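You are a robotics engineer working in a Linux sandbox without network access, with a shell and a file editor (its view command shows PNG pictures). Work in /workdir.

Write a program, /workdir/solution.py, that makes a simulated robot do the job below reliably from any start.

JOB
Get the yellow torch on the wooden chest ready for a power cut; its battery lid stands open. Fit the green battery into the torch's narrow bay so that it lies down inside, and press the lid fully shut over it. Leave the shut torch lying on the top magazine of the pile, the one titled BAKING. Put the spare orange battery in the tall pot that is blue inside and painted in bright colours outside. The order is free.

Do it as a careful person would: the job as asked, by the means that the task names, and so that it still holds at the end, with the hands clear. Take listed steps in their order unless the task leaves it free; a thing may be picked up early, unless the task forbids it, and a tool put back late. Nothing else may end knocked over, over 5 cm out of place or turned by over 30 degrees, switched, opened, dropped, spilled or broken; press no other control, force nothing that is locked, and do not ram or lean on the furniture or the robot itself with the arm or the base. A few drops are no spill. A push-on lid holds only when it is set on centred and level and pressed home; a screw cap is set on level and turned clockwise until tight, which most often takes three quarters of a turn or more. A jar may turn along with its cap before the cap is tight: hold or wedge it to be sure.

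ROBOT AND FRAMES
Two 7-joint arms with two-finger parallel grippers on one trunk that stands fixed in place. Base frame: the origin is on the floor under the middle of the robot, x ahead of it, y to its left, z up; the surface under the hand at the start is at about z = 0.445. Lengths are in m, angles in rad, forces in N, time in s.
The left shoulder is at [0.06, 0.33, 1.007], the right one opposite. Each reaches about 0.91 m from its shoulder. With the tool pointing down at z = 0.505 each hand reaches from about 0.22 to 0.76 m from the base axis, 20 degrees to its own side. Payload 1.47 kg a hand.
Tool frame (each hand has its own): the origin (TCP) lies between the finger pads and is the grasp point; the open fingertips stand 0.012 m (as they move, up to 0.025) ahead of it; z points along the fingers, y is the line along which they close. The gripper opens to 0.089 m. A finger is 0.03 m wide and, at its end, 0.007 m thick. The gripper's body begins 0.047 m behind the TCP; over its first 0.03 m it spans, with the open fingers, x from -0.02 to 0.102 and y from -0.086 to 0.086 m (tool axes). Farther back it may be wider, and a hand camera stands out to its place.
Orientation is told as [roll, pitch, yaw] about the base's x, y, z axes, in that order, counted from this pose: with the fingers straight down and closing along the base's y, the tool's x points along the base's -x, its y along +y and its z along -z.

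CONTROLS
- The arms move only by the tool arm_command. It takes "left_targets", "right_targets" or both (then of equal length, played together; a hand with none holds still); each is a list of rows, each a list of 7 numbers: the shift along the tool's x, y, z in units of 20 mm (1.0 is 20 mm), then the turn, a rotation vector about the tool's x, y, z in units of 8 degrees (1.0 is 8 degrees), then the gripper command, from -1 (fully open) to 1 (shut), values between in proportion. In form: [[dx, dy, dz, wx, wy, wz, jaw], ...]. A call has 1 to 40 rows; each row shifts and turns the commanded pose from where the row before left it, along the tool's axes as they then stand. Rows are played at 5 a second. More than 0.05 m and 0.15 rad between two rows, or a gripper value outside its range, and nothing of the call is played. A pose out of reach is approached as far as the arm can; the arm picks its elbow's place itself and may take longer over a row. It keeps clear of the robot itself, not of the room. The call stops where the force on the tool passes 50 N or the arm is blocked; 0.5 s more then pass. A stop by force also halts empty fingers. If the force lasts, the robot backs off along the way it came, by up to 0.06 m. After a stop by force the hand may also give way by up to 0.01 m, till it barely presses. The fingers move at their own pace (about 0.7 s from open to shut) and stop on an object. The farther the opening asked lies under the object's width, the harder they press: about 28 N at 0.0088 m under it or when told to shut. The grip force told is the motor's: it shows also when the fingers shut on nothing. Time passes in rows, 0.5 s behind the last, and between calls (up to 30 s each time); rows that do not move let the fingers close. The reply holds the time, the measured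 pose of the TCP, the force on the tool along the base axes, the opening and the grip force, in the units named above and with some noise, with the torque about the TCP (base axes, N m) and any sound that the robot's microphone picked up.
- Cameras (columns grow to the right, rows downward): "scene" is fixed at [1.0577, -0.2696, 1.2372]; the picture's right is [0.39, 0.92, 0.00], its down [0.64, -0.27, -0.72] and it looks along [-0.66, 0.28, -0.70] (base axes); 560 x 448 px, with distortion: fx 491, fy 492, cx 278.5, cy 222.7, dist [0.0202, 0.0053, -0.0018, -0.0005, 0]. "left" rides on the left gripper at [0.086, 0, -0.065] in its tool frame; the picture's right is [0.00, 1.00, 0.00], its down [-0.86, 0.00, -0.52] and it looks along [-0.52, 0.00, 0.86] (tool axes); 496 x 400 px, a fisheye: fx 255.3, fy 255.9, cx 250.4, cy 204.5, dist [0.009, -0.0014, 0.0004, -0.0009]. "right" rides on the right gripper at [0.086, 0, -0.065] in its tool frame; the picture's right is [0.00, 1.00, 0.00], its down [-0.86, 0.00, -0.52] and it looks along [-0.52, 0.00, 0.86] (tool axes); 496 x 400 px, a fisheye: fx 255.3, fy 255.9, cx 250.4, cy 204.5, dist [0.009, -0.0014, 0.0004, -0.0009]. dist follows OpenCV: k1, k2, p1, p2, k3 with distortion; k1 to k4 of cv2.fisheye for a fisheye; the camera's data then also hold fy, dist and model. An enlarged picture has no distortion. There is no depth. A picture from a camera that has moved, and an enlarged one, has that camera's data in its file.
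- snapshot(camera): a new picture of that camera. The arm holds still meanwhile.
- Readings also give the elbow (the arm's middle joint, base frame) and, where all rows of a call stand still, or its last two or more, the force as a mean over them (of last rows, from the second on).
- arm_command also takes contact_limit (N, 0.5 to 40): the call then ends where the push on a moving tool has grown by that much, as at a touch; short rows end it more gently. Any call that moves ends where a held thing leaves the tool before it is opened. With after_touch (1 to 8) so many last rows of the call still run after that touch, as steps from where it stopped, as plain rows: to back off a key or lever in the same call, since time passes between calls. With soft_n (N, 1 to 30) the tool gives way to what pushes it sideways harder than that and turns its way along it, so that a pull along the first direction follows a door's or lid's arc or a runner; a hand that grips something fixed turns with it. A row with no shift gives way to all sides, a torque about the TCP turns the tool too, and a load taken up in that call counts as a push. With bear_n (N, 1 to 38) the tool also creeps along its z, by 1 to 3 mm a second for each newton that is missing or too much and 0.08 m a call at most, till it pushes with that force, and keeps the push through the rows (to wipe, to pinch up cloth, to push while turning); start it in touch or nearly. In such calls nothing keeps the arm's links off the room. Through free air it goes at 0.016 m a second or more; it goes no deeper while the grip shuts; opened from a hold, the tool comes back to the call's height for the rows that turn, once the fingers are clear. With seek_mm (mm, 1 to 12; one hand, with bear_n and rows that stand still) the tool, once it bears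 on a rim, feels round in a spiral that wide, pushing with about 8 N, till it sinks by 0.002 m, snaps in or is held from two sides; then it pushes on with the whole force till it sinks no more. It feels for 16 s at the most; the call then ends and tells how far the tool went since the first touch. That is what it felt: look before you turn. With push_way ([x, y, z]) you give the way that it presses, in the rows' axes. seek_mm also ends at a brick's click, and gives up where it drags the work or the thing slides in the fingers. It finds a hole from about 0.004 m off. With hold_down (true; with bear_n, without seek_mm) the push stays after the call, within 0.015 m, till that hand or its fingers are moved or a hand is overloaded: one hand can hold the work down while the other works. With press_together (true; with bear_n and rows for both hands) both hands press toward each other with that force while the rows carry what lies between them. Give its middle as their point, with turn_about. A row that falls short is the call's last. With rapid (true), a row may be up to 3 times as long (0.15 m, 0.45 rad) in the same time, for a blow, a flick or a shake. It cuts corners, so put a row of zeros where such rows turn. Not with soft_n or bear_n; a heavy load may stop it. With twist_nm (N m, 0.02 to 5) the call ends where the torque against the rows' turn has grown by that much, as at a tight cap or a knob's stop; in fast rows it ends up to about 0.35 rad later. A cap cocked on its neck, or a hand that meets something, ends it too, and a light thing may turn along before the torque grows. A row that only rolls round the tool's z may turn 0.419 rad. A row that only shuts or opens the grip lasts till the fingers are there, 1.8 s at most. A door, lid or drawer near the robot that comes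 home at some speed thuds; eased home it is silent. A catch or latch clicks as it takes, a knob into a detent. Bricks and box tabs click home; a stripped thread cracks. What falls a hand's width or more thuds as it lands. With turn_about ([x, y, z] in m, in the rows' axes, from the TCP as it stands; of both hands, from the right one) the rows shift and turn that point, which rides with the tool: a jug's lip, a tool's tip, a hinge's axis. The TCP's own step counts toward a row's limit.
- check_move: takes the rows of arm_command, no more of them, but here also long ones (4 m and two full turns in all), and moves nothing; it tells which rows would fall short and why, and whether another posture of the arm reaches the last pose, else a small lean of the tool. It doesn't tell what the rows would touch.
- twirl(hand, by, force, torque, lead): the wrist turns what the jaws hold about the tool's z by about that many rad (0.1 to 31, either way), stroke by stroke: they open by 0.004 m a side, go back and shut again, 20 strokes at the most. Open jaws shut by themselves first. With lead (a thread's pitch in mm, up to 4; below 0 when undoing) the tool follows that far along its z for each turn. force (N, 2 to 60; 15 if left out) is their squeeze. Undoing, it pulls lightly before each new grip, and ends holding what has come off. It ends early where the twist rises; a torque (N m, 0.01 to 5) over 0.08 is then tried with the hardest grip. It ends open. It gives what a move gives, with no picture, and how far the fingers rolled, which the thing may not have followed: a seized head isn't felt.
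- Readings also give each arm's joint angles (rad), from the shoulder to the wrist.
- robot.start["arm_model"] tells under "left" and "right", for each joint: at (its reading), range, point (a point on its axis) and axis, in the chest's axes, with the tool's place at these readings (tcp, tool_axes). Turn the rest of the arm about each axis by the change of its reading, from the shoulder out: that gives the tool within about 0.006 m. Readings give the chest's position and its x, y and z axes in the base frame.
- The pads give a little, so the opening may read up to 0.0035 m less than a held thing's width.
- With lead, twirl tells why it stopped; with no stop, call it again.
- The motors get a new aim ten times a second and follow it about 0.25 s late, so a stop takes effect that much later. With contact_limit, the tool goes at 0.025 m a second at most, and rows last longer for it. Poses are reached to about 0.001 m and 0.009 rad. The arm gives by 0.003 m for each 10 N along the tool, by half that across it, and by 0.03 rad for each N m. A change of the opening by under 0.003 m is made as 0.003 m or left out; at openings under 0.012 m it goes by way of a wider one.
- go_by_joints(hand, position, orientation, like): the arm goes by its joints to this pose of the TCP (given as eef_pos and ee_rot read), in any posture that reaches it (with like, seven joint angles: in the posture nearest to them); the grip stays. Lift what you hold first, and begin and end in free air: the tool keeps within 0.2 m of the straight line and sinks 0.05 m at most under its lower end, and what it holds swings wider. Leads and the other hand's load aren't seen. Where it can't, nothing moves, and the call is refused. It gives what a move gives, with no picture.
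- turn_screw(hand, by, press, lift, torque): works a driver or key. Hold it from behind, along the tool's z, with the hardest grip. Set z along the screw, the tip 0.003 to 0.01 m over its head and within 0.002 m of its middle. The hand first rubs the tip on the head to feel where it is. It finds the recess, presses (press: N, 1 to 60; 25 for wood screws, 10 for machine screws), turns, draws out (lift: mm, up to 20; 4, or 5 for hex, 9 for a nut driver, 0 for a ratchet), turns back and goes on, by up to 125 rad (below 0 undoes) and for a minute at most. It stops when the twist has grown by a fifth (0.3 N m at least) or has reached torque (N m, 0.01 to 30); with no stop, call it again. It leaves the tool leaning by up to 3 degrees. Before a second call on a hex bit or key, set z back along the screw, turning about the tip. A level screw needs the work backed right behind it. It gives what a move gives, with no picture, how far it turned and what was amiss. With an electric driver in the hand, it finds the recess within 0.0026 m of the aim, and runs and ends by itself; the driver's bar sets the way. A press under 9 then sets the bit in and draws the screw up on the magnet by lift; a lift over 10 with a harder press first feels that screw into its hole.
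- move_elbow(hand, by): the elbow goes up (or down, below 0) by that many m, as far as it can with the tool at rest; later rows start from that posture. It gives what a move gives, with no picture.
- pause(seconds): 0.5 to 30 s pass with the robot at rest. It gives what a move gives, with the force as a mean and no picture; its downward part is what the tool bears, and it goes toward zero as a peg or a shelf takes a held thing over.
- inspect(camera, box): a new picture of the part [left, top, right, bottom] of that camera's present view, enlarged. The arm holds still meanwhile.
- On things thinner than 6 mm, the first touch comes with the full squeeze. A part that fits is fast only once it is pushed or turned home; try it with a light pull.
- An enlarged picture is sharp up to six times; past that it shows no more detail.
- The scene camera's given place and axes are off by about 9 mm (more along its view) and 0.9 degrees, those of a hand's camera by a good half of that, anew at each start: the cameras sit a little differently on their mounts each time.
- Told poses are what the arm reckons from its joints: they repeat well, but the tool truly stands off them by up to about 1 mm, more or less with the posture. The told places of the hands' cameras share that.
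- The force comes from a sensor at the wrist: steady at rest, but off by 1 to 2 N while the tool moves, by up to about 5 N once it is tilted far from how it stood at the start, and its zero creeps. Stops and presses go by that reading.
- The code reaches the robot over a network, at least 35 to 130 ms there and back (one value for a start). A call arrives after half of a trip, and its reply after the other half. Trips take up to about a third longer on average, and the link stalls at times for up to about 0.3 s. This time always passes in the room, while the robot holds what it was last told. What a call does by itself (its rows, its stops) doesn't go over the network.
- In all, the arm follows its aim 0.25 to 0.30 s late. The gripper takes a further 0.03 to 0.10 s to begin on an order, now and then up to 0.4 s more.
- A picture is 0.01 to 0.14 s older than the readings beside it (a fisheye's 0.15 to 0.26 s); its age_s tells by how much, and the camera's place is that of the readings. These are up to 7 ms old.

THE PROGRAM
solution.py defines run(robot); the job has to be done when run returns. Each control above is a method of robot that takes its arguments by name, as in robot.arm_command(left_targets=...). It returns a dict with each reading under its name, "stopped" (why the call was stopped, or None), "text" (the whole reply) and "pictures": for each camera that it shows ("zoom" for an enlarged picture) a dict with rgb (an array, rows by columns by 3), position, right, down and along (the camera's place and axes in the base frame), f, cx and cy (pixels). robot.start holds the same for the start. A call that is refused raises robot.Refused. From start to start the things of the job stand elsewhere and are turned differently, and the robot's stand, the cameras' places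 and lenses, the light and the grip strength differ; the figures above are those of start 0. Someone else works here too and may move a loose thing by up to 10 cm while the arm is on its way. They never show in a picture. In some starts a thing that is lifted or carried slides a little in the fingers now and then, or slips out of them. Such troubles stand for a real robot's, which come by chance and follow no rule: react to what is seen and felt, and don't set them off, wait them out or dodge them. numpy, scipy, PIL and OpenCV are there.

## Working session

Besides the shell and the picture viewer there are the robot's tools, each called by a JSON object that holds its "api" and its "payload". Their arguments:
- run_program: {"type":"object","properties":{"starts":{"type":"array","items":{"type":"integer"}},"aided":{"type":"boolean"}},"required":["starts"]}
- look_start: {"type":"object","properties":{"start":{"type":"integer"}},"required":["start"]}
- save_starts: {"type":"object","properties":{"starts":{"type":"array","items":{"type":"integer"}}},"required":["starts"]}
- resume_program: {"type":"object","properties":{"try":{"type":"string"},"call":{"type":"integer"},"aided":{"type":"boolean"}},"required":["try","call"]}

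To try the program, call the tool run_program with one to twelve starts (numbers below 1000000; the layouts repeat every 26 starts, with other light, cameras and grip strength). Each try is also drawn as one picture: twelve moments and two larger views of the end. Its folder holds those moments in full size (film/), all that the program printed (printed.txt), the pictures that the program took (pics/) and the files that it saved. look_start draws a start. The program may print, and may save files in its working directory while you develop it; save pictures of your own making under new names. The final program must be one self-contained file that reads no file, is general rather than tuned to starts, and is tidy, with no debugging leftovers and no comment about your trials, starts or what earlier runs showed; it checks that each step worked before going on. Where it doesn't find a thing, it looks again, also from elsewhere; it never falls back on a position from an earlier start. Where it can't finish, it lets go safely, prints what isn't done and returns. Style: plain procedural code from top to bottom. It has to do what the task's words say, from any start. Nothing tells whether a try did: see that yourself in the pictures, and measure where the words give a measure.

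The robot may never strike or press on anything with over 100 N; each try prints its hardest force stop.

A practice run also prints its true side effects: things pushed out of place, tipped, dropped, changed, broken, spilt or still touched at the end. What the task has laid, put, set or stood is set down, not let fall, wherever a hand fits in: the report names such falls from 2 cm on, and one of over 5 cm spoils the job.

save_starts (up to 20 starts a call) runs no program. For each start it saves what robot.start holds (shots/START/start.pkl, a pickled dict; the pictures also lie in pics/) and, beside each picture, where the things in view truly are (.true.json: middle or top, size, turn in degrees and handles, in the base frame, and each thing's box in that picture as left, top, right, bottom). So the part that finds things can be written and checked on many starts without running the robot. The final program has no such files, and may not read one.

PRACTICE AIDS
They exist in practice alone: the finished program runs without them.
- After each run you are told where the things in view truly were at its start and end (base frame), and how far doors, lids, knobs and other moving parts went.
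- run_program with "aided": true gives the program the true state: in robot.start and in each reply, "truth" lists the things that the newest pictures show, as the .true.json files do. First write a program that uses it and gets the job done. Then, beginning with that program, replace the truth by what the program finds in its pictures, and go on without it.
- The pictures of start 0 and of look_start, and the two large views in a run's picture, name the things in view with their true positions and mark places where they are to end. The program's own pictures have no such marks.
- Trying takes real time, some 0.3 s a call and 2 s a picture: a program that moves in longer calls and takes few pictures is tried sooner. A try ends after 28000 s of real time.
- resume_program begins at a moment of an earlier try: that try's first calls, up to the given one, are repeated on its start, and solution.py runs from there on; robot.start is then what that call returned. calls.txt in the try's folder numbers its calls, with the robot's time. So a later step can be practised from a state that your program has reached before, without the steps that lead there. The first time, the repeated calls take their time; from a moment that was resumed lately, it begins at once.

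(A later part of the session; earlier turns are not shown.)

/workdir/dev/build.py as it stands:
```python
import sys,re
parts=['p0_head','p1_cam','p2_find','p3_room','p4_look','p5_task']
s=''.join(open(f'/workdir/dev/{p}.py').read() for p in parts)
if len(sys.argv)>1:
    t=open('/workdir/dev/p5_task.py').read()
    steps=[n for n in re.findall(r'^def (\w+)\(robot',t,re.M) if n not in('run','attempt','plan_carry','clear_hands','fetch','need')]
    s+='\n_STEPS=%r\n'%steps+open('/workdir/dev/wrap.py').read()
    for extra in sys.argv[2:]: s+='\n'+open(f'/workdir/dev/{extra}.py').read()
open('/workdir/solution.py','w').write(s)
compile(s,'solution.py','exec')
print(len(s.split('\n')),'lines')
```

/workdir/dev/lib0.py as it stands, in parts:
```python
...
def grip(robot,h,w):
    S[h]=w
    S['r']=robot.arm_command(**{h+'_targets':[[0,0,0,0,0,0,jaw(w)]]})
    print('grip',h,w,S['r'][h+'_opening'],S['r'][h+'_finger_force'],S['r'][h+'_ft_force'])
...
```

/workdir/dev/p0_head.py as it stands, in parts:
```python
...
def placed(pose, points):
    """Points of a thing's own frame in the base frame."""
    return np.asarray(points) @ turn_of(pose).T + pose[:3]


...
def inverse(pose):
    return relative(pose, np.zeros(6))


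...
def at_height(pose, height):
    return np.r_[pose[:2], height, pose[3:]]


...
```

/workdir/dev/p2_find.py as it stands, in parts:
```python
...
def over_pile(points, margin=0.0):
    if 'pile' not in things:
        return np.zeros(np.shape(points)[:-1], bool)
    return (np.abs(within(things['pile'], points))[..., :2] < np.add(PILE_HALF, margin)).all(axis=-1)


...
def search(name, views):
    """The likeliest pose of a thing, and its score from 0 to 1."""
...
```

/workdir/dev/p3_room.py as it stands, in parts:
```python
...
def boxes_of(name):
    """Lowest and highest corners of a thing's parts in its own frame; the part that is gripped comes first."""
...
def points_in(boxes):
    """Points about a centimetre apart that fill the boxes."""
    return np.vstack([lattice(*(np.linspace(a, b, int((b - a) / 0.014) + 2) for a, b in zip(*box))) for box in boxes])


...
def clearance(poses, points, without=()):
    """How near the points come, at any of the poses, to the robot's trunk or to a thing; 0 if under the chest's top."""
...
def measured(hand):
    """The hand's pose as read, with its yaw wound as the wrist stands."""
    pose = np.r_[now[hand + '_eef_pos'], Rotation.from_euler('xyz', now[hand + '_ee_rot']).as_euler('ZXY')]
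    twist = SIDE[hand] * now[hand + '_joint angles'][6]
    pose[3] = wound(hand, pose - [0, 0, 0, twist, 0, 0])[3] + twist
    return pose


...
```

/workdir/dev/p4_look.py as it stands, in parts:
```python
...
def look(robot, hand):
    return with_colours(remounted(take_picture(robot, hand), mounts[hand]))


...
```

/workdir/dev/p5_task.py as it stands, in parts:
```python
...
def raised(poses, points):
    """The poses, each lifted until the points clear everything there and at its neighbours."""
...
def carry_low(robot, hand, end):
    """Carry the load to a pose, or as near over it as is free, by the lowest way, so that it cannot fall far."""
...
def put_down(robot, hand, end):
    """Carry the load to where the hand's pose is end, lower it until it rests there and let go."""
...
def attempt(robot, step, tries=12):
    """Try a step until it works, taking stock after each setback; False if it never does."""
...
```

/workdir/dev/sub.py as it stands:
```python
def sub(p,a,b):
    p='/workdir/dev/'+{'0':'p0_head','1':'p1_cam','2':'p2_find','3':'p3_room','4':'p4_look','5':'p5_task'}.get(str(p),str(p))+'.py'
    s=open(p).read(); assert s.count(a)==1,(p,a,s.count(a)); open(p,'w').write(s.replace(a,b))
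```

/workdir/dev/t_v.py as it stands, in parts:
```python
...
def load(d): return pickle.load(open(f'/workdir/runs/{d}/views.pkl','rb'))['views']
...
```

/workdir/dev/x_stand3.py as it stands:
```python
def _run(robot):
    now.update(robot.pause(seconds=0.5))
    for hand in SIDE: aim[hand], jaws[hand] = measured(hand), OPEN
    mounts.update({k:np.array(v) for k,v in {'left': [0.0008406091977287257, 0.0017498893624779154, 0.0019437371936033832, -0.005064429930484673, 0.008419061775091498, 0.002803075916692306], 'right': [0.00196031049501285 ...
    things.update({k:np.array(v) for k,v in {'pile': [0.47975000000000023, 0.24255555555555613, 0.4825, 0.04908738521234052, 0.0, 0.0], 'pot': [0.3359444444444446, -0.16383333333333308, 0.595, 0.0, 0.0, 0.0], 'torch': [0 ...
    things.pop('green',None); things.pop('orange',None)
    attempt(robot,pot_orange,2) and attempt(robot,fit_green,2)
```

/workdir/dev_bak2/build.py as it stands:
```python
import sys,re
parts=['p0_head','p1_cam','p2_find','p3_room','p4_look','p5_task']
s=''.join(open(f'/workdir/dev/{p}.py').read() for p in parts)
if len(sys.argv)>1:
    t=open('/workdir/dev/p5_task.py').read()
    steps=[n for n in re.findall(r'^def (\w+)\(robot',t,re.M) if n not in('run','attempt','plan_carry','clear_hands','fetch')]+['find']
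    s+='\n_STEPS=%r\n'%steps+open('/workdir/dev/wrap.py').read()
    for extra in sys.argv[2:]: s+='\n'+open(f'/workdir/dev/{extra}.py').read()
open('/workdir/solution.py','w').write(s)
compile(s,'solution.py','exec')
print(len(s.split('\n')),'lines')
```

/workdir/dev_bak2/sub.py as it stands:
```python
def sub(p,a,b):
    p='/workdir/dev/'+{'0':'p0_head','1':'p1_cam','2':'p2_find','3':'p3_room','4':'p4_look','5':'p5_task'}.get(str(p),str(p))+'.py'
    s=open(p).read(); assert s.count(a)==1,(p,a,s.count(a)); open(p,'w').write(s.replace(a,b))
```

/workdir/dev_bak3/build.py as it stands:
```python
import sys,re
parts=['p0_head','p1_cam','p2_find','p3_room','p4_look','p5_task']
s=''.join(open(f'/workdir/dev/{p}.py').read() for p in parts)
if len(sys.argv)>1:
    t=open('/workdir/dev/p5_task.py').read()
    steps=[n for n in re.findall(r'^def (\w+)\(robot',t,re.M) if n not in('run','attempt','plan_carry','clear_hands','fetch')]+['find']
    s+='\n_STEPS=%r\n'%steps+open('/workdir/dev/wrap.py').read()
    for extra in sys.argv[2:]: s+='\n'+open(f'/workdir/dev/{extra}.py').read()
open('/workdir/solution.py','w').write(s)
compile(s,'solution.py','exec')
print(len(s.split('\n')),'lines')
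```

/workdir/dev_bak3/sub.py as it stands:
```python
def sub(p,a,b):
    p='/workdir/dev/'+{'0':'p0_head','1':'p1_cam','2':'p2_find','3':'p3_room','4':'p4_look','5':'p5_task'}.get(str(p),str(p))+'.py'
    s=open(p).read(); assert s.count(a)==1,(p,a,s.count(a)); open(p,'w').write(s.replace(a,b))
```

```bash
cd /workdir; head -c 1200 runs/034_start18/printed.txt; ls runs/034_start18/pics; python - <<'E'
from PIL import Image
import glob
fs=sorted(glob.glob('runs/034_start18/pics/*.png'))[-2:]
ims=[Image.open(f) for f in fs]
W=sum(i.width for i in ims)
m=Image.new('RGB',(W,448)); x=0
for i in ims: m.paste(i,(x,0)); x+=i.width
m.save('dev/m1.png')
E
```

```text
{'stopped': None, 'clock': 308.4, 'right_eef_pos': [0.5182, 0.065, 0.5467], 'right_ee_rot': [0.0, 0.38, -1.52], 'right_ft_force': [0.1, -0.1, -2.6], 'right_ft_torque': [-0.02, 0.01, 0.03], 'right_opening': 0.0559, 'right_finger_force': 27.1, 'right_joint angles': [0.225, 1.293, 0.435, 1.588, -0.29, 0.183, -1.012], 'right_elbow': [0.3429, -0.243, 1.041], "right joints allow a turn about the tool's z of": [5.061, -2.618]}
{'name': 'battery lid of the torch', 'centre': [0.52, 0.056, 0.529], 'handles': [[0.518, 0.085, 0.536]], 'moves': 'turns', 'axis': [0.99, 0.1, -0.13], 'pivot': [0.524, 0.014, 0.528], 'now': -0.0, 'shut_open': [0.0, 100.0]}
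{'name': 'torch', 'centre': [0.516, 0.074, 0.512], 'size': [0.062, 0.124, 0.056], 'yaw': -174.0, 'tilt': 7, 'foot_top_z': [0.48, 0.543]}
{'name': 'magazine', 'centre': [0.485, 0.26, 0.479], 'size': [0.215, 0.29, 0.008], 'yaw': 91.0, 'tilt': 0, 'foot_top_z': [0.475, 0.482]}
{'name': 'torch switch', 'centre': [0.517, 0.113, 0.548], 'handles': [[0.518, 0.112, 0.552]], 'moves': 'turns', 'axis': [-0.99, -0.1, 0.13], 'pivot': [0.516, 0.118, 0.539], 'now': -0.0, 'shut_open': [0.0, 50.0]}
{'name': 'magazine', 'centre': [0.485, 0.255, 0.471], 'size': [0.21259_right.json
259_right.png
260_scene.json
260_scene.png
```

View /workdir/dev/m1.png

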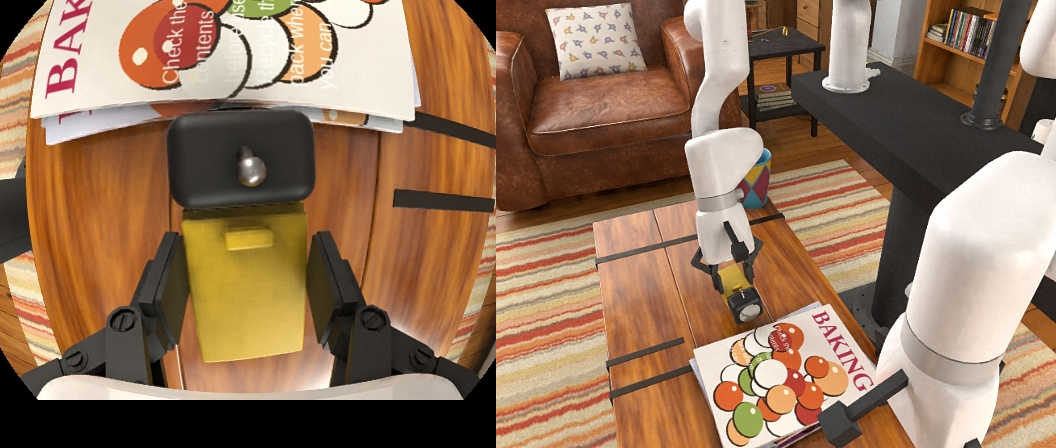

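```bash
cd /workdir; cat dev/p2_find.py; cat dev/p1_cam.py
```

```text
# ---------------------------------------------------------------- finding things

def ramp(values, zero, one):
    return np.clip((values - zero) / (one - zero), 0, 1)


def with_colours(cam):
    """The picture with maps, from 0 to 1, of the colours that tell the things apart."""
    rgb = cv2.GaussianBlur(np.float32(cam['rgb']) / 255, (0, 0), 0.6)
    hue, colour, light = cv2.split(cv2.cvtColor(rgb, cv2.COLOR_RGB2HSV))
    fine = cv2.morphologyEx(rgb[..., 2], cv2.MORPH_TOPHAT, np.ones((2 * int(cam['f'] / 80) + 1,) * 2))
    glare = ramp(rgb[..., 1], 0.88, 0.95)
    maps = {'yellow': ramp(hue, 35, 42) * ramp(hue, 72, 62) * ramp(colour + 0.3 * glare, 0.35, 0.55),
            'green': ramp(hue, 85, 105) * ramp(hue, 170, 155) * ramp(colour, 0.12, 0.3),
            'blue': ramp(hue, 170, 182) * ramp(hue, 222, 210) * ramp(colour, 0.2, 0.35),
            'orange': ramp(hue, 14, 20) * ramp(hue, 38, 32) * ramp(colour, 0.45, 0.65) * ramp(light, 0.4, 0.65),
            'black': ramp(light, 0.5, 0.35) * ramp(colour, 0.55, 0.35),
            'silver': ramp(colour, 0.55, 0.25) * ramp(light, 0.22, 0.36),
            'white': ramp(colour, 0.25, 0.15) * ramp(light, 0.45, 0.6),
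            'stripe': ramp(fine, 0.03, 0.16),
            'light': rgb.sum(axis=2) / 2, 'pale': rgb[..., 2]}
    maps['print'] = cv2.dilate(maps['stripe'], np.ones((5, 5))) * maps['orange']
    seen = unobstructed(cam)
    return dict(cam, maps={name: np.float32(image) for name, image in maps.items()},
                stacks={name: np.float32(np.dstack([image * seen, seen])) for name, image in maps.items()})


def outline(half_length, half_width):
    """Points round a rectangle in its own frame."""
    return np.vstack([lattice(np.linspace(-half_length, half_length, 9), [-half_width, half_width], [0.0]),
                      lattice([-half_length, half_length], np.linspace(-half_width, half_width, 7), [0.0])])


def looks_of(name):
    """What a thing looks like: (colour, points, whether the colour is there or not) for each of its parts."""
    if name == 'pot':
        return [('blue', ring(POT_RADIUS - 0.003, 36), True), ('blue', ring(POT_RADIUS - 0.014), True),
                ('blue', ring(POT_RADIUS + 0.003, 36), False)]
    if name == 'pile':
        length, width = PILE_HALF
        return [('white', outline(length - 0.006, width - 0.006), True),
                ('white', outline(length + 0.022, width + 0.022), False),
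                ('stripe', lattice(np.linspace(-0.11, 0.11, 9), np.linspace(-0.08, 0.08, 7), [0.0]), True)]
    if name == 'torch':
        along = np.array([-0.018, -0.015, -0.005, 0.01, 0.025, 0.04, 0.054, 0.058])
        return [('yellow', lattice(along, [-0.024], [0.004, RIM, RIM]), True),
                ('yellow', lattice(along, [0.024], [0.004, RIM, RIM]), True),
                ('black', lattice([-0.056, -0.042], [-0.025, -0.012, 0.012, 0.025], [0.052]), True),
                ('black', lattice([-0.028, -0.024], [-0.025, -0.012, 0.012, 0.025], [0.052]), True),
                ('yellow', lattice(along[2:], [-0.033, 0.033], [0.0, RIM]), False)]
    top = np.linspace(-0.6, 0.6, 5)
    return [(name, arcs([-0.018, -0.012, 0.0, 0.005], top * 1.3), True),
            ('stripe', arcs([np.mean(STRIPES[0])], top * 1.3), True),
            ('stripe', arcs([np.mean(STRIPES[1])], top * 1.3), True),
            ('silver', arcs([0.017, 0.021, 0.026], top * 0.8), True),
            ('silver', np.vstack([lattice([0.037], [-0.008, 0.008], [0.015]),
                                  lattice([0.02], [-0.027, 0.027], [0.0])]), False)]


def likeness(name, views, poses):
    """How well a thing at each of the poses, none of them rolled, matches the two views that show it best."""
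    (cos, _, cos_pitch), (sin, _, sin_pitch) = np.cos(poses.T[3:, :, None]), np.sin(poses.T[3:, :, None])
    scores = np.ones((len(views), len(poses)))
    parts = looks_of(name)
    for colour, points, present in parts:
        x, y, z = points.T
        x, z = cos_pitch * x + sin_pitch * z, cos_pitch * z - sin_pitch * x
        where = poses[:, None, :3] + np.dstack([cos * x - sin * y, sin * x + cos * y, z])
        for score, view in zip(scores, views):
            values, seen = cv2.split(sample(view['stacks'][colour], view, where))
            share = seen.mean(axis=1)
            found = values.mean(axis=1) / np.maximum(share, 0.01)
            score *= (found if present else 1 - 0.9 * found) * ramp(share, 0.35, 0.8)
    return np.sort(np.maximum(scores, 0) ** (1 / len(parts)), axis=0)[-2:].mean(axis=0)


def over_pile(points, margin=0.0):
    if 'pile' not in things:
        return np.zeros(np.shape(points)[:-1], bool)
    return (np.abs(within(things['pile'], points))[..., :2] < np.add(PILE_HALF, margin)).all(axis=-1)


def resting(name, spots):
    """Poses of a thing at spots [x, y, yaw]: on the chest, on the pile or, the torch, sloping from the pile's edge."""
    poses = np.zeros((len(spots), 6))
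    poses[:, [0, 1, 3]], poses[:, 2] = spots, REST[name]
    if name in LOOSE:
        on_top = over_pile(poses[:, :3], 0.004)
        poses[on_top, 2] += PILE_HEIGHT
    if name == 'torch':
        half = 0.056 * np.stack([np.cos(poses[:, 3]), np.sin(poses[:, 3]), poses[:, 4]], axis=1)
        slope = (1.0 * over_pile(poses[:, :3] - half) - over_pile(poses[:, :3] + half)) * ~on_top
        poses[:, 2] += 0.026 * np.abs(slope)
        poses[:, 5] = 0.43 * slope
    return poses


def seeds_for(name, views):
    """The places, beside the pile and on it, where a thing's colours are strongest, and the size of its patch."""
    colours, height, size = {'pot': (['blue'], 0.0, 0.08), 'pile': (['white'], 0.0, 0.2),
                             'torch': (['yellow', 'black'], RIM, 0.055),
                             'green': (['green'], 0.011, 0.024), 'orange': (['print'], 0.011, 0.03)}[name]
    step = 0.004
    cells = int(size / step) | 1
    seeds = []
    for on_pile in (False, True) if name in LOOSE else (False,):
        grid = level_grid(REST[name] + height + PILE_HEIGHT * on_pile, step)
        strength = sum(np.prod([cv2.blur(sample(view['stacks'][colour], view, grid)[..., 0], (cells, cells))
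                                for colour in colours], axis=0) for view in views)
        if name in LOOSE:
            strength[over_pile(grid, 0.015) != on_pile] = 0
        for _ in range(14 if name == 'orange' or on_pile else 6):
            i, j = np.unravel_index(strength.argmax(), strength.shape)
            if strength[i, j] > 0.03 ** len(colours):
                seeds.append(grid[i, j, :2])
            cv2.circle(strength, (int(j), int(i)), int(0.7 * cells), 0, -1)
    return seeds, size


def search(name, views):
    """The likeliest pose of a thing, and its score from 0 to 1."""
    seeds, size = seeds_for(name, views)
    yaws = {'pot': [0.0], 'pile': np.arange(12) * np.pi / 12}.get(name, np.arange(24) * np.pi / 12)
    best, best_score = np.zeros(6), 0.0
    for seed in seeds:
        step = np.array([size / 9, size / 9, 0 if name == 'pot' else np.pi / 12])
        poses = resting(name, lattice(*(middle + step[0] * np.arange(-5, 6) for middle in seed), yaws))
        for _ in range(6):
            scores = likeness(name, views, poses)
            pose, score = poses[scores.argmax()], scores.max()
            if score < 0.6 * best_score:
                break
            step = step / 2
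            poses = resting(name, pose[[0, 1, 3]] + step * lattice(*[np.arange(-2, 3)] * 3))
        if score > best_score:
            best, best_score = pose, score
    return best, best_score


def standing_battery(views):
    """The pose of a battery that stands on end, from its round bright face; None if the views show none."""
    grid = level_grid(TABLE + 2 * CELL_HALF, 0.004)
    faces = [sample(view['stacks']['silver'], view, grid)[..., 0] for view in views]
    roundness = np.sort([cv2.blur(face, (5, 5)) - cv2.blur(face, (15, 15)) for face in faces], axis=0)[-5:].mean(axis=0)
    roundness[over_pile(grid, 0.01)] = 0
    spot = grid.reshape(-1, 3)[roundness.argmax()]
    return np.r_[spot[:2], TABLE + CELL_HALF, 0, 0, np.pi / 2] if roundness.max() > 0.55 else None


def cell_edges(view, pose):
    """Edges on a battery's label that face the camera: (colour, points, way along, way to more of the colour)."""
    eye = within(pose, view['position'])
    spread = np.arccos(min(1.0, CELL_RADIUS / np.hypot(eye[1], eye[2]))) - 0.12
    angles = np.arctan2(eye[1], eye[2]) + np.linspace(-spread, spread, 25)
    along = np.stack([0 * angles, np.cos(angles), -np.sin(angles)], axis=1)
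    return [('pale', arcs([station], angles), along, np.array([way, 0.0, 0.0]))
            for stripe in STRIPES for station, way in zip(stripe, (1, -1))]


def bay_edges(last):
    """Edges of the bay's rim, its end at the head first, up to a station along the torch."""
    x, y = np.eye(3)[:2]
    near, far = BAY_MIDDLE - BAY_HALF[0], BAY_MIDDLE + BAY_HALF[0]
    along, across = np.linspace(near + 0.002, min(last, far - 0.002), 16), np.linspace(-0.017, 0.017, 24)
    edges = [('light', lattice([near], across, [RIM]), y, -x)]
    for side in (-1, 1):
        edges.append(('yellow', lattice(along, [side * BODY_HALF], [RIM]), x, -side * y))
        edges.append(('light', lattice(along, [side * BAY_HALF[1]], [RIM]), x, side * y))
    if last > far:
        edges.append(('yellow', lattice([HINGE[0]], across, [RIM]), y, -x))
    return edges


def fit_edges(view, edges, guess, doubt, reaches=(0.005, 0.003, 0.0015, 0.001)):
    """The pose, about doubt off the guess, that lays the edges on the picture's, and each edge's share that fits."""
    def pixels(pose, points):
        return np.stack(project(view, placed(pose, points)), axis=-1).astype(float)

    points = np.vstack([edge[1] for edge in edges])
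    per_metre = view['f'] / np.linalg.norm(placed(guess, points).mean(axis=0) - view['position'])
    change = np.zeros(6)
    for reach in reaches:
        pose = chained(guess, change * doubt)
        offsets = np.arange(-reach * per_metre - 1.5, reach * per_metre + 1.5, 0.5)
        normals, targets, weights = [], [], []
        for colour, part, along, inward in edges:
            at = pixels(pose, part)
            normal = (pixels(pose, part + 0.001 * along) - at) @ [[0, 1], [-1, 0]]
            normal *= np.sign((normal * (pixels(pose, part + 0.001 * inward) - at)).sum(axis=1))[:, None]
            normal /= np.maximum(np.linalg.norm(normal, axis=1), 1e-9)[:, None]
            lines = np.float32(at[:, None] + offsets[:, None] * normal[:, None])
            profile = cv2.remap(view['maps'][colour], lines, None, cv2.INTER_LINEAR, borderMode=cv2.BORDER_REPLICATE)
            climb = cv2.GaussianBlur(np.gradient(profile, axis=1), (9, 1), 1.5)
            peak = (climb * (1 - 0.5 * (offsets / offsets[-1]) ** 2))[:, 1:-1].argmax(axis=1) + 1
            before, top, after = (climb[np.arange(len(peak)), peak + k] for k in (-1, 0, 1))
            nudge = np.clip((after - before) / np.maximum(4 * top - 2 * before - 2 * after, 1e-6), -1, 1)
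            normals.append(normal)
            targets.append(at + normal * (offsets[peak] + 0.5 * nudge)[:, None])
            weights.append(ramp(top, 0.004, 0.016))
        normals, targets, weights = np.vstack(normals), np.vstack(targets), np.concatenate(weights)
        for _ in range(4):
            def gaps(trial):
                return ((pixels(chained(guess, trial * doubt), points) - targets) * normals).sum(axis=1) / per_metre

            gap = gaps(change)
            slopes = np.stack([gaps(change + 0.1 * unit) - gaps(change - 0.1 * unit) for unit in np.eye(6)], 1) / 0.2
            trust = weights / (1 + (gap / (0.3 * reach)) ** 2) ** 2 / 0.0004 ** 2
            change -= np.linalg.solve(slopes.T * trust @ slopes + np.eye(6), slopes.T * trust @ gap + change)
    fits = (np.abs(gaps(change)) < 0.0006) & (weights > 0.3)
    bounds = np.cumsum([len(edge[1]) for edge in edges])[:-1]
    return chained(guess, change * doubt), [part.mean() for part in np.split(fits, bounds)]


# ---------------------------------------------------------------- cameras

def camera_axes(cam):
    return np.stack([cam['right'], cam['down'], cam['along']], axis=1)


def remounted(cam, mount):
    """The camera shifted and turned, in its own axes, by the six numbers of mount."""
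    old = camera_axes(cam)
    new = old @ Rotation.from_rotvec(mount[3:]).as_matrix()
    return dict(cam, position=cam['position'] + old @ mount[:3],
                right=new[:, 0], down=new[:, 1], along=new[:, 2])


def project(cam, points):
    """Columns and rows of base-frame points in a picture."""
    local = (np.asarray(points, np.float32) - np.float32(cam['position'])) @ np.float32(camera_axes(cam))
    x, y, z = local[..., 0], local[..., 1], local[..., 2]
    k = np.float32(cam.get('dist', np.zeros(5)))
    if cam.get('model') == 'fisheye':
        radius = np.maximum(np.hypot(x, y), 1e-9)
        angle = np.arctan2(radius, z)
        s = angle * angle
        scale = angle * (1 + s * (k[0] + s * (k[1] + s * (k[2] + s * k[3])))) / radius
        u, v = x * scale, y * scale
    else:
        z = np.maximum(z, 1e-3)
        x, y = np.clip(x / z, -2, 2), np.clip(y / z, -2, 2)
        s = x * x + y * y
        scale = 1 + s * (k[0] + s * (k[1] + s * k[4]))
        u = x * scale + 2 * k[2] * x * y + k[3] * (s + 2 * x * x)
        v = y * scale + 2 * k[3] * x * y + k[2] * (s + 2 * y * y)
    return np.float32(cam['f'] * u + cam['cx']), np.float32(cam.get('fy', cam['f']) * v + cam['cy'])


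def sample(image, cam, points):
    """Values of an image at a two-dimensional array of base-frame points."""
    columns, rows = project(cam, points)
    return cv2.remap(image, columns, rows, cv2.INTER_LINEAR, borderMode=cv2.BORDER_CONSTANT)


def on_level(cam, rays, height):
    """Where rays, given in the camera's axes, meet a level plane."""
    rays = rays @ camera_axes(cam).T
    return cam['position'] + rays * ((height - cam['position'][2]) / rays[:, 2:])


def level_grid(height, step):
    x, y = np.meshgrid(np.arange(AREA[0], AREA[1], step), np.arange(AREA[2], AREA[3], step), indexing='ij')
    return np.dstack([x, y, np.full_like(x, height)])


def unobstructed(cam):
    """1 where a picture shows the room rather than the hand, its load or the fisheye's rim."""
    rows, columns = np.indices(cam['rgb'].shape[:2])
    if cam.get('model') != 'fisheye':
        return np.ones(rows.shape, np.float32)
    u, v = (columns - cam['cx']) / cam['f'], (rows - cam['cy']) / cam['f']
    seen = np.uint8((np.hypot(u, v) < 1.0) & (v < 0.58))
    for points in cam['in_front']:
        cv2.fillConvexPoly(seen, cv2.convexHull(np.int32(np.stack(project(cam, points), axis=1))), 0)
    return np.float32(cv2.erode(seen, np.ones((9, 9))))


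def grain_map(cam, grid):
    """The wood grain seen from straight above, and where there is bare wood."""
    hue, colour, light = cv2.split(cv2.cvtColor(cam['rgb'], cv2.COLOR_RGB2HSV))
    wood = ((hue > 4) & (hue < 20) & (colour > 70)) | (light < 60)
    grey = sample(np.log(np.float32(cam['rgb'][..., 1]) + 30), cam, grid)
    grain = cv2.GaussianBlur(grey, (0, 0), 1.0) - cv2.GaussianBlur(grey, (0, 0), 5.0)
    seen = sample(unobstructed(cam), cam, grid)
    return np.clip(grain, -0.12, 0.12), sample(np.float32(wood), cam, grid) * seen


def match_grain(first, second, reach, half=22):
    """Cells of one grain map with their shifts in another and the sharpness of each match."""
    matches = []
    edge = half + reach
    wood = cv2.blur(np.minimum(first[1], second[1]), (2 * half + 9,) * 2)
    for i in range(edge, wood.shape[0] - edge, half):
        for j in range(edge, wood.shape[1] - edge, half):
            if wood[i, j] < 0.97:
                continue
            fit = cv2.matchTemplate(second[0][i - edge:i + edge + 1, j - edge:j + edge + 1],
                                    first[0][i - half:i + half + 1, j - half:j + half + 1], cv2.TM_CCOEFF_NORMED)
            a, b = np.unravel_index(fit.argmax(), fit.shape)
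            if fit[a, b] < 0.75 or min(a, b) == 0 or max(a, b) == 2 * reach:
                continue
            peak = fit[a - 1:a + 2, b - 1:b + 2]
            slope = np.array([peak[2, 1] - peak[0, 1], peak[1, 2] - peak[1, 0]]) / 2
            cross = (peak[0, 2] + peak[2, 0] - peak[0, 0] - peak[2, 2]) / 4
            bend = np.array([[2 * peak[1, 1] - peak[0, 1] - peak[2, 1], cross],
                             [cross, 2 * peak[1, 1] - peak[1, 0] - peak[1, 2]]])
            if np.linalg.eigvalsh(bend)[0] > 0.002:
                shift = np.array([a, b]) - reach + np.linalg.solve(bend, slope)
                matches.append(((i, j), shift, np.linalg.cholesky(bend / np.trace(bend))))
    return matches


def find_mount(cams):
    """How a hand's camera sits off its told place: the offset that makes all views of the wood agree."""
    step = 0.001
    grid = level_grid(TABLE, step)
    mount = np.zeros(6)
    for reach in (24, 5):
        views = [remounted(cam, mount) for cam in cams]
        maps = [grain_map(view, grid) for view in views]
        pairs = []
        for a in range(len(cams)):
            for b in range(a):
                matches = match_grain(maps[a], maps[b], reach)
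                if matches:
                    here = np.array([grid[cell] for cell, _, _ in matches])
                    there = here + step * np.array([[*shift, 0] for _, shift, _ in matches])
                    pairs.append((a, (here - views[a]['position']) @ camera_axes(views[a]),
                                  b, (there - views[b]['position']) @ camera_axes(views[b]),
                                  np.array([weight for _, _, weight in matches])))

        def misfit(trial):
            moved = [remounted(cam, trial) for cam in cams]
            errors = [trial / np.repeat([0.006, 0.012], 3)]
            for a, rays_a, b, rays_b, weights in pairs:
                gaps = on_level(moved[a], rays_a, TABLE) - on_level(moved[b], rays_b, TABLE)
                errors.append(np.einsum('ni,nij->nj', gaps[:, :2], weights).ravel() / 0.0005)
            return np.concatenate(errors)

        for loss in ('soft_l1', 'cauchy'):
            result = least_squares(misfit, mount, loss=loss, x_scale=0.003)
            mount = result.x
    agreeing = int((np.abs(result.fun[6:]).reshape(-1, 2).max(axis=1, initial=0) < 2).sum())
    return mount, agreeing
```

```bash
cd /workdir; python - <<'E'
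import glob,re,os
for f in sorted(glob.glob('runs/*/log.txt')):
    t=open(f).read()
    if '== lay_torch' not in t: continue
    t=t[t.index('== lay_torch'):]
    out=[]
    plan=None
    for l in t.split('\n'):
        m=re.search(r"plan torch \('(\w+)', '\[(.*?)\]', 'end', '\[(.*?)\]'",l)
        if m: plan=m
        if '!! lay_torch' in l: out.append(l.split('lay_torch')[1].strip())
        m=re.search(r"#\d+ [lr] n\d+ \[(\S+) (\S+) (\S+) \|.*force on the tool changed",l)
        if m and plan:
            out.append('%s grip(%s) dz=%.1f'%(plan.group(1)[0],plan.group(2).split('|')[1],float(m.group(3))-float(plan.group(3).split()[2])))
    print(f.split('/')[1],out)
E
```

```text
014_start4 ['l grip( -0.0 0.0 0.0) dz=-0.5']
017_start26 ['l grip( -0.0 0.0 0.0) dz=4.9']
017_start27 ['l grip( -0.0 0.0 0.0) dz=0.9']
017_start28 ['l grip( -0.0 0.0 0.0) dz=0.0']
017_start31 ['l grip( -0.0 0.0 0.0) dz=7.1']
017_start38 ['l grip( -0.0 0.0 0.0) dz=0.3']
019_start36 ['l grip( -0.0 0.0 0.0) dz=4.3']
021_start36 ['the fingers had no room to take the torch', 'r grip( -0.0 20.0 -6.0) dz=5.2', 'the torch is not where it was', 'the fingers had no room to take the torch', 'the torch is not where it was', 'l grip( -0.0 5.0 6.0) dz=21.3', 'l grip( -0.0 0.0 0.0) dz=12.2', 'cannot see: torch', 'cannot see: torch', 'cannot see: torch', 'cannot see: torch', 'cannot see: torch', 'cannot see: torch', 'cannot see: torch', 'cannot see: torch', 'cannot see: torch', 'cannot see: torch', 'cannot see: torch', 'cannot see: torch', 'cannot see: torch', 'cannot see: torch', 'cannot see: torch', 'cannot see: torch', 'cannot see: torch', 'cannot see: torch', 'cannot see: torch', 'cannot see: torch']
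022_start36 ['l grip( -0.0 0.0 0.0) dz=7.3', 'l grip( -0.0 0.0 0.0) dz=1.9', 'the torch slipped out of the fingers', 'l grip( 180.0 0.0 0.0) dz=11.4', 'l grip( -0.0 0.0 0.0) dz=-0.3']
024_start54 ['l grip( -0.0 0.0 0.0) dz=0.2']
024_start55 ['l grip( -0.0 0.0 0.0) dz=1.4']
024_start58 ['l grip( -0.0 0.0 0.0) dz=1.0']
024_start59 ['l grip( -0.0 0.0 0.0) dz=0.4']
024_start61 ['r grip( -0.0 0.0 0.0) dz=-0.8']
024_start62 ['l grip( -0.0 0.0 0.0) dz=0.2']
025_start53 ['l grip( -0.0 0.0 0.0) dz=1.2']
025_start56 ['l grip( -0.0 0.0 0.0) dz=-0.1']
025_start57 ['l grip( -0.0 0.0 0.0) dz=0.0']
025_start64 ['l grip( -0.0 0.0 0.0) dz=6.5']
025_start80 ['l grip( -0.0 0.0 0.0) dz=-0.2']
027_start52 ['l grip( -0.0 0.0 0.0) dz=-1.2']
033_start18 ['r grip( -0.0 10.0 22.0) dz=7.2']
```

```bash
cd /workdir; python - <<'E'
import sys; sys.path.insert(0,'dev')
from sub import sub
sub(5,"""            heights[-1] += 0.01
""","""            heights[-1] += 0.005
""")
sub(5,"""    sagging = placed(in_hand - [0, 0, 0.006, 0, 0, 0], points_in(boxes_of(name)))
""","""    sagging = placed(in_hand - [0, 0, SAG[name], 0, 0, 0], points_in(boxes_of(name)))
""")
sub(5,"""        way = raised([at_height(pose, REST[name] + 0.025 - in_hand[2]) for pose in line], points)
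""","""        way = raised([at_height(pose, REST[name] + SAG[name] + 0.019 - in_hand[2]) for pose in line], points)
""")
sub(0,"""LOOSE = ('torch', *BATTERIES)
""","""LOOSE = ('torch', *BATTERIES)

# The room left under a carried thing for its sliding down in the fingers, on top of the usual clearance.
SAG = {'torch': 0.026, 'green': 0.006, 'orange': 0.006}
""")
E
python - <<'E'
import pickle,numpy as np
d=pickle.load(open('/workdir/runs/033_start18/views.pkl','rb'))
th=[v for v in d['views']][-2]['things']
m={k:v.tolist() for k,v in d['mounts'].items()}
t={k:v.tolist() for k,v in th.items() if k in('pile','pot')}
open('/workdir/dev/x_gate.py','w').write(f'''
def _run(robot):
    now.update(robot.start)
    for hand in SIDE: aim[hand], jaws[hand] = measured(hand), OPEN
    jaws['right']=0.0
    mounts.update({{k:np.array(v) for k,v in {m}.items()}})
    things.update({{k:np.array(v) for k,v in {t}.items()}})
    done.update(['lid','green','orange'])
    hand='right'
    in_hand=inverse(np.r_[0.0121,-0.0018,0.0346,0,np.radians(10),np.radians(22)])
    loads[hand]=('torch',in_hand)
    end=np.r_[0.4841,0.2471,0.5177,np.radians([-87.2,0,22])]
    def rest(robot):
        line = np.linspace(aim[hand][:3], at_height(end, aim[hand][2])[:3], 20)
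        carry_low(robot, hand, np.r_[line[over_pile(line, 0.10).argmax()], end[3:]])
        put_down(robot, hand, end)
        look(robot,hand)
    try: rest(robot)
    except RuntimeError as e:
        print(e); attempt(robot,take_stock); attempt(robot,lay_torch)
    attempt(robot, park_hands, 3)
''')
E
python dev/build.py dev x_gate
```

```text
1545 lines
```

{"api": "resume_program", "payload": {"try": "032_start18", "call": 219, "aided": true}}

```text
start 18: the program ran to its end; ended at 406 s after 66 calls; force stops 0; side effects: none; picture: runs/035_start18/film.png
truly, at the start (base frame, m): rechargeable battery middle [0.678, -0.061, 0.461], turned -55.0 degrees; battery bay of the torch top [0.587, -0.243, 0.45], turned -95.0 degrees; battery lid of the torch middle [0.636, -0.248, 0.532], turned to 100.0 degrees (shut 0.0, open 100.0); torch middle [0.567, -0.242, 0.473], turned -95.0 degrees; magazine middle [0.485, 0.26, 0.479], turned 91.0 degrees; rechargeable battery middle [0.342, -0.16, 0.461], turned -25.0 degrees; painted pot middle [0.345, -0.318, 0.52], turned 114.0 degrees; torch switch middle [0.529, -0.238, 0.51], turned to -0.0 degrees (shut 0.0, open 50.0)
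truly, at the end (base frame, m): rechargeable battery middle [0.488, 0.238, 0.503], turned -177.0 degrees; battery bay of the torch top [0.486, 0.238, 0.487], turned -177.0 degrees; battery lid of the torch middle [0.486, 0.24, 0.528], turned to -0.0 degrees (shut 0.0, open 100.0); torch middle [0.485, 0.258, 0.51], turned -177.0 degrees; magazine middle [0.485, 0.26, 0.479], turned 91.0 degrees; rechargeable battery middle [0.345, -0.318, 0.465], turned 154.0 degrees; painted pot middle [0.345, -0.318, 0.52], turned 114.0 degrees; tv remote mute key middle [0.452, 0.516, 0.466], slid to -0.0 (shut 0.0, open 0.002); tv remote channel up key middle [0.418, 0.516, 0.466], slid to -0.0 (shut 0.0, open 0.002); disc player remote eject key middle [0.472, 0.606, 0.466], slid to -0.0 (shut 0.0, open 0.002); tv remote middle [0.47, 0.516, 0.455], turned 90.0 degrees; tv remote power key middle [0.382, 0.516, 0.466], slid to -0.0 (shut 0.0, open 0.002); disc player remote stop key middle [0.438, 0.606, 0.466], slid to -0.0 (shut 0.0, open 0.002); disc player remote play key middle [0.402, 0.606, 0.466], slid to -0.0 (shut 0.0, open 0.002); disc player remote middle [0.49, 0.606, 0.455], turned 90.0 degrees; torch switch middle [0.483, 0.297, 0.548], turned to -0.0 degrees (shut 0.0, open 50.0)
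truly, parts that move: battery lid of the torch turns from 0 (shut) to 100 (open) degrees: 100 at the start, -0 to 100 on the way, -0 at the end; torch switch turns from 0 (shut) to 50 (open) degrees: -0 at the start, -0 to -0 on the way, -0 at the end; chest lid turns from 0 (shut) to 98 (open) degrees: -0 at the start, -0 to -0 on the way, -0 at the end; tv remote mute key slides from 0 (shut) to 2 (open) mm: -0 at the start, -0 to -0 on the way, -0 at the end; tv remote channel up key slides from 0 (shut) to 2 (open) mm: -0 at the start, -0 to -0 on the way, -0 at the end; disc player remote eject key slides from 0 (shut) to 2 (open) mm: -0 at the start, -0 to -0 on the way, -0 at the end; disc player remote stop key slides from 0 (shut) to 2 (open) mm: -0 at the start, -0 to -0 on the way, -0 at the end; tv remote power key slides from 0 (shut) to 2 (open) mm: -0 at the start, -0 to -0 on the way, -0 at the end
the torch slipped out of the fingers
```

```bash
cd /workdir; cut -c1-250 runs/035_start18/log.txt | head -60
```

```text
 302.9 == carry_low right
 304.9    #2 r n24 [566.9 -170.9 527.6 | -26.0 7.3 22.0] F [0.4, 0.2, 0.1] w 0.0 q(-20,82,37,82,-34,45,-133) stopped in row 7 (right hand): the held thing left the tool; the commanded pose is now the
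 306.4 !! carry_low the torch slipped out of the fingers
 306.4 == take_stock
 306.4 == park_hands
 306.4 == let_go right
 307.6    #4 r n1 [566.7 -170.7 527.5 | -25.9 7.4 22.1] F [0.3, 0.8, 0.1] w 0.0504 q(-20,82,37,82,-34,46,-133) 
 309.3    #5 r n5 [566.8 -170.8 567.8 | -25.9 7.5 22.1] F [0.1, 0.6, 0.1] w 0.0504 q(-22,76,39,87,-33,47,-132) 
 310.5    #6 r n3 [566.0 -171.3 659.5 | -25.9 7.4 22.1] F [0.0, 0.6, 0.1] w 0.0504 q(-27,64,45,95,-30,52,-130) 
 311.6    #7 r n2 [567.0 -171.3 720.0 | -26.0 7.4 22.1] F [0.4, 0.5, 0.4] w 0.0504 q(-30,58,49,98,-26,56,-129) 
 314.9    #8 joints r [459.8 -530.8 720.4 | -177.5 -0.1 0.1] q(-48,26,19,133,-20,24,-15) None
 320.9    #10 r n23 [489.8 -169.6 760.5 | -25.7 -0.1 -0.0] F [0.0, 0.0, 0.0] w 0.0888 q(-36,34,56,128,-46,41,-102) 
 322.1    #12 truth r[0.592, -0.17, 0.466]/-118.0/1 lid -0.0 t[0.574, -0.162, 0.473]/-118.0/0 r[0.345, -0.318, 0.465]/154.0/180 p[0.345, -0.318, 0.52]/114.0/0
 325.7    #14 r n14 [499.9 -0.0 720.7 | -109.0 0.3 0.2] F [0.2, 0.1, 0.2] w 0.0888 q(6,43,33,107,-36,40,-11) 
 326.9    #16 truth r[0.592, -0.17, 0.466]/-118.0/1 lid -0.0 t[0.574, -0.162, 0.473]/-118.0/0 r[0.345, -0.318, 0.465]/154.0/180 p[0.345, -0.318, 0.52]/114.0/0
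 331.4    #18 r n15 [560.3 -169.6 769.4 | -200.3 -0.1 0.0] F [0.4, 0.0, -0.1] w 0.0888 q(0,29,18,115,-14,38,48) 
 332.6    #20 truth r[0.592, -0.17, 0.466]/-118.0/1 lid -0.0 t[0.574, -0.162, 0.473]/-118.0/0 r[0.345, -0.318, 0.465]/154.0/180 p[0.345, -0.318, 0.52]/114.0/0
 335.8    #22 r n12 [460.2 -240.2 709.5 | -269.2 -0.1 -0.1] F [0.4, 0.2, 0.2] w 0.0888 q(10,22,2,141,-2,17,104) 
 336.9    #24 truth r[0.592, -0.17, 0.466]/-118.0/1 lid -0.0 t[0.574, -0.162, 0.473]/-118.0/0 r[0.345, -0.318, 0.465]/154.0/180 p[0.345, -0.318, 0.52]/114.0/0
 336.9   search pot 4 0.90 [345.1 -315.7 595.0 | 0.0 0.0 0.0] err(-1.0 -2.1 75.0 | 156.0) tilt 0 0.1s
 336.9 == lay_torch
 344.9    #26 r n35 [489.6 -169.2 759.2 | -25.9 0.1 -0.2] F [0.2, 0.1, 0.0] w 0.0888 q(-34,33,54,128,-45,39,-102) 
 346.0    #28 truth r[0.592, -0.17, 0.466]/-118.0/1 lid -0.0 t[0.574, -0.162, 0.473]/-118.0/0 r[0.345, -0.318, 0.465]/154.0/180 p[0.345, -0.318, 0.52]/114.0/0
 349.6    #30 r n14 [499.6 -0.0 719.2 | -108.6 -0.3 -0.1] F [0.1, 0.2, 0.1] w 0.0888 q(7,43,32,107,-34,40,-12) 
 350.8    #32 truth r[0.592, -0.17, 0.466]/-118.0/1 lid -0.0 t[0.574, -0.162, 0.473]/-118.0/0 r[0.345, -0.318, 0.465]/154.0/180 p[0.345, -0.318, 0.52]/114.0/0
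 354.5    #34 r n15 [559.2 -169.6 769.0 | -200.5 -0.2 0.2] F [0.2, 0.2, -0.2] w 0.0888 q(2,28,17,116,-13,37,47) 
 355.8    #36 truth r[0.592, -0.17, 0.466]/-118.0/1 lid -0.0 t[0.574, -0.162, 0.473]/-118.0/0 r[0.345, -0.318, 0.465]/154.0/180 p[0.345, -0.318, 0.52]/114.0/0
 358.9    #38 r n12 [459.7 -240.0 709.3 | -269.3 0.1 0.0] F [0.4, 0.2, 0.3] w 0.0888 q(12,22,1,141,-1,18,103) 
 360.1    #40 truth r[0.592, -0.17, 0.466]/-118.0/1 lid -0.0 t[0.574, -0.162, 0.473]/-118.0/0 r[0.345, -0.318, 0.465]/154.0/180 p[0.345, -0.318, 0.52]/114.0/0
 360.1   search torch 4 0.92 [571.5 -161.3 445.0 | 331.9 0.0 0.0] err(-2.6 -0.5 0.0 | -0.1) tilt 0 0.3s
 360.1   plan torch ('right', '[12.1 -1.8 34.6 | -0.0 10.0 22.0]', 'end', '[484.1 247.1 517.7 | -87.2 0.0 22.0]') 0.4s
 360.1 == pick_up right torch
 360.1 == approach right torch
 368.8    #43 r n35 [580.8 -167.6 658.8 | -28.1 10.1 22.0] F [0.5, 0.6, -0.2] w 0.0888 q(-36,76,58,92,-46,57,-121) 
 369.9    #45 truth r[0.592, -0.17, 0.466]/-118.0/1 lid -0.0 t[0.574, -0.162, 0.473]/-118.0/0 r[0.345, -0.318, 0.465]/154.0/180 p[0.345, -0.318, 0.52]/114.0/0
 369.9   search torch 1 0.94 [572.8 -161.3 445.0 | 330.5 0.0 0.0] err(-1.4 0.1 0.0 | -1.5) tilt 0 0.1s
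 371.4    #46 r n3 [582.4 -167.5 563.8 | -29.3 10.1 22.0] F [0.7, 0.6, -0.2] w 0.084 q(-30,87,52,83,-50,52,-123) 
 372.5    #48 truth r[0.592, -0.17, 0.466]/-118.0/1 lid -0.0 t[0.574, -0.162, 0.473]/-118.0/0 r[0.345, -0.318, 0.465]/154.0/180 p[0.345, -0.318, 0.52]/114.0/0
 372.5   search torch 1 0.93 [572.7 -160.1 445.0 | 331.4 0.0 0.0] err(-2.1 1.0 0.0 | -0.6) tilt 0 0.1s
 373.5    #49 r n1 [582.9 -167.1 548.3 | -28.4 10.0 21.8] F [0.7, 0.3, 0.0] w 0.084 q(-29,89,51,81,-50,52,-125) 
 373.5 == grasp right torch
 377.8    #50 r n18 [581.0 -166.8 477.6 | -28.4 10.0 21.8] F [0.6, 0.5, 0.1] w 0.084 q(-24,98,48,70,-50,49,-129) 
 379.4    #51 r n1 [582.0 -166.7 479.7 | -28.5 9.6 21.7] F [0.3, 0.3, 3.9] w 0.0595 q(-24,98,48,70,-50,50,-129) 
 380.9    #52 r n4 [581.1 -167.3 502.5 | -28.4 10.0 22.0] F [0.8, 0.3, -2.3] w 0.0556 q(-27,95,50,74,-52,50,-127) 
 380.9 == carry_low right
 385.7    #54 r n20 [526.1 72.8 562.3 | -87.2 -0.1 22.1] F [0.6, 0.4, -2.2] w 0.0548 q(2,80,37,87,-49,19,-37) 
 385.7 == put_down right
 385.7 == carry_low right
 389.4    #56 r n15 [485.2 247.8 561.7 | -87.2 0.0 22.1] F [0.9, 0.0, -2.4] w 0.0548 q(28,93,41,54,-43,31,-33) 
 394.5    #57 r n35 [485.2 248.9 526.0 | -87.2 -0.0 22.3] F [0.9, -0.2, -0.6] w 0.0548 q(32,100,42,43,-41,32,-37) stopped in row 22 (right hand): the force on the tool changed by as much as was asked; the
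 395.7 == let_go right
 396.9    #59 r n1 [484.8 248.6 525.0 | -87.2 -0.3 21.9] F [0.8, 0.2, 0.0] w 0.0844 q(33,101,42,42,-41,32,-38) 
 398.5    #60 r n5 [484.7 248.0 565.1 | -87.3 -0.1 21.9] F [0.6, 0.2, -0.6] w 0.0844 q(29,92,40,54,-42,31,-33) 
 399.9    #61 r n3 [484.9 249.1 659.0 | -87.3 -0.1 21.9] F [0.7, 0.0, 0.0] w 0.0844 q(24,77,41,69,-41,33,-28) 
 401.1    #62 r n2 [484.9 249.0 699.3 | -87.3 -0.1 21.9] F [1.0, 0.2, -0.1] w 0.0883 q(22,72,43,72,-40,35,-27) 
 402.2    #64 truth r[0.488, 0.238, 0.503]/-177.0/1 lid -0.0 t[0.485, 0.258, 0.51]/-177.0/0 r[0.345, -0.318, 0.465]/154.0/180 p[0.345, -0.318, 0.52]/114.0/0
 402.2   search pile 1 0.56 [485.8 258.6 482.5 | 2.8 0.0 0.0] err(-0.8 1.4 3.5 | -178.2) tilt 0 0.1s
 402.2   search torch 1 0.97 [484.1 259.3 482.5 | 273.8 0.0 0.0] err(-1.3 -0.8 0.5 | 0.8) tilt 0 0.3s
 402.2 == park_hands
 403.6    #65 r n1 [484.6 249.5 718.9 | -87.3 -0.1 21.9] F [0.7, 0.4, -0.1] w 0.0883 q(21,71,45,73,-41,37,-26) 
```

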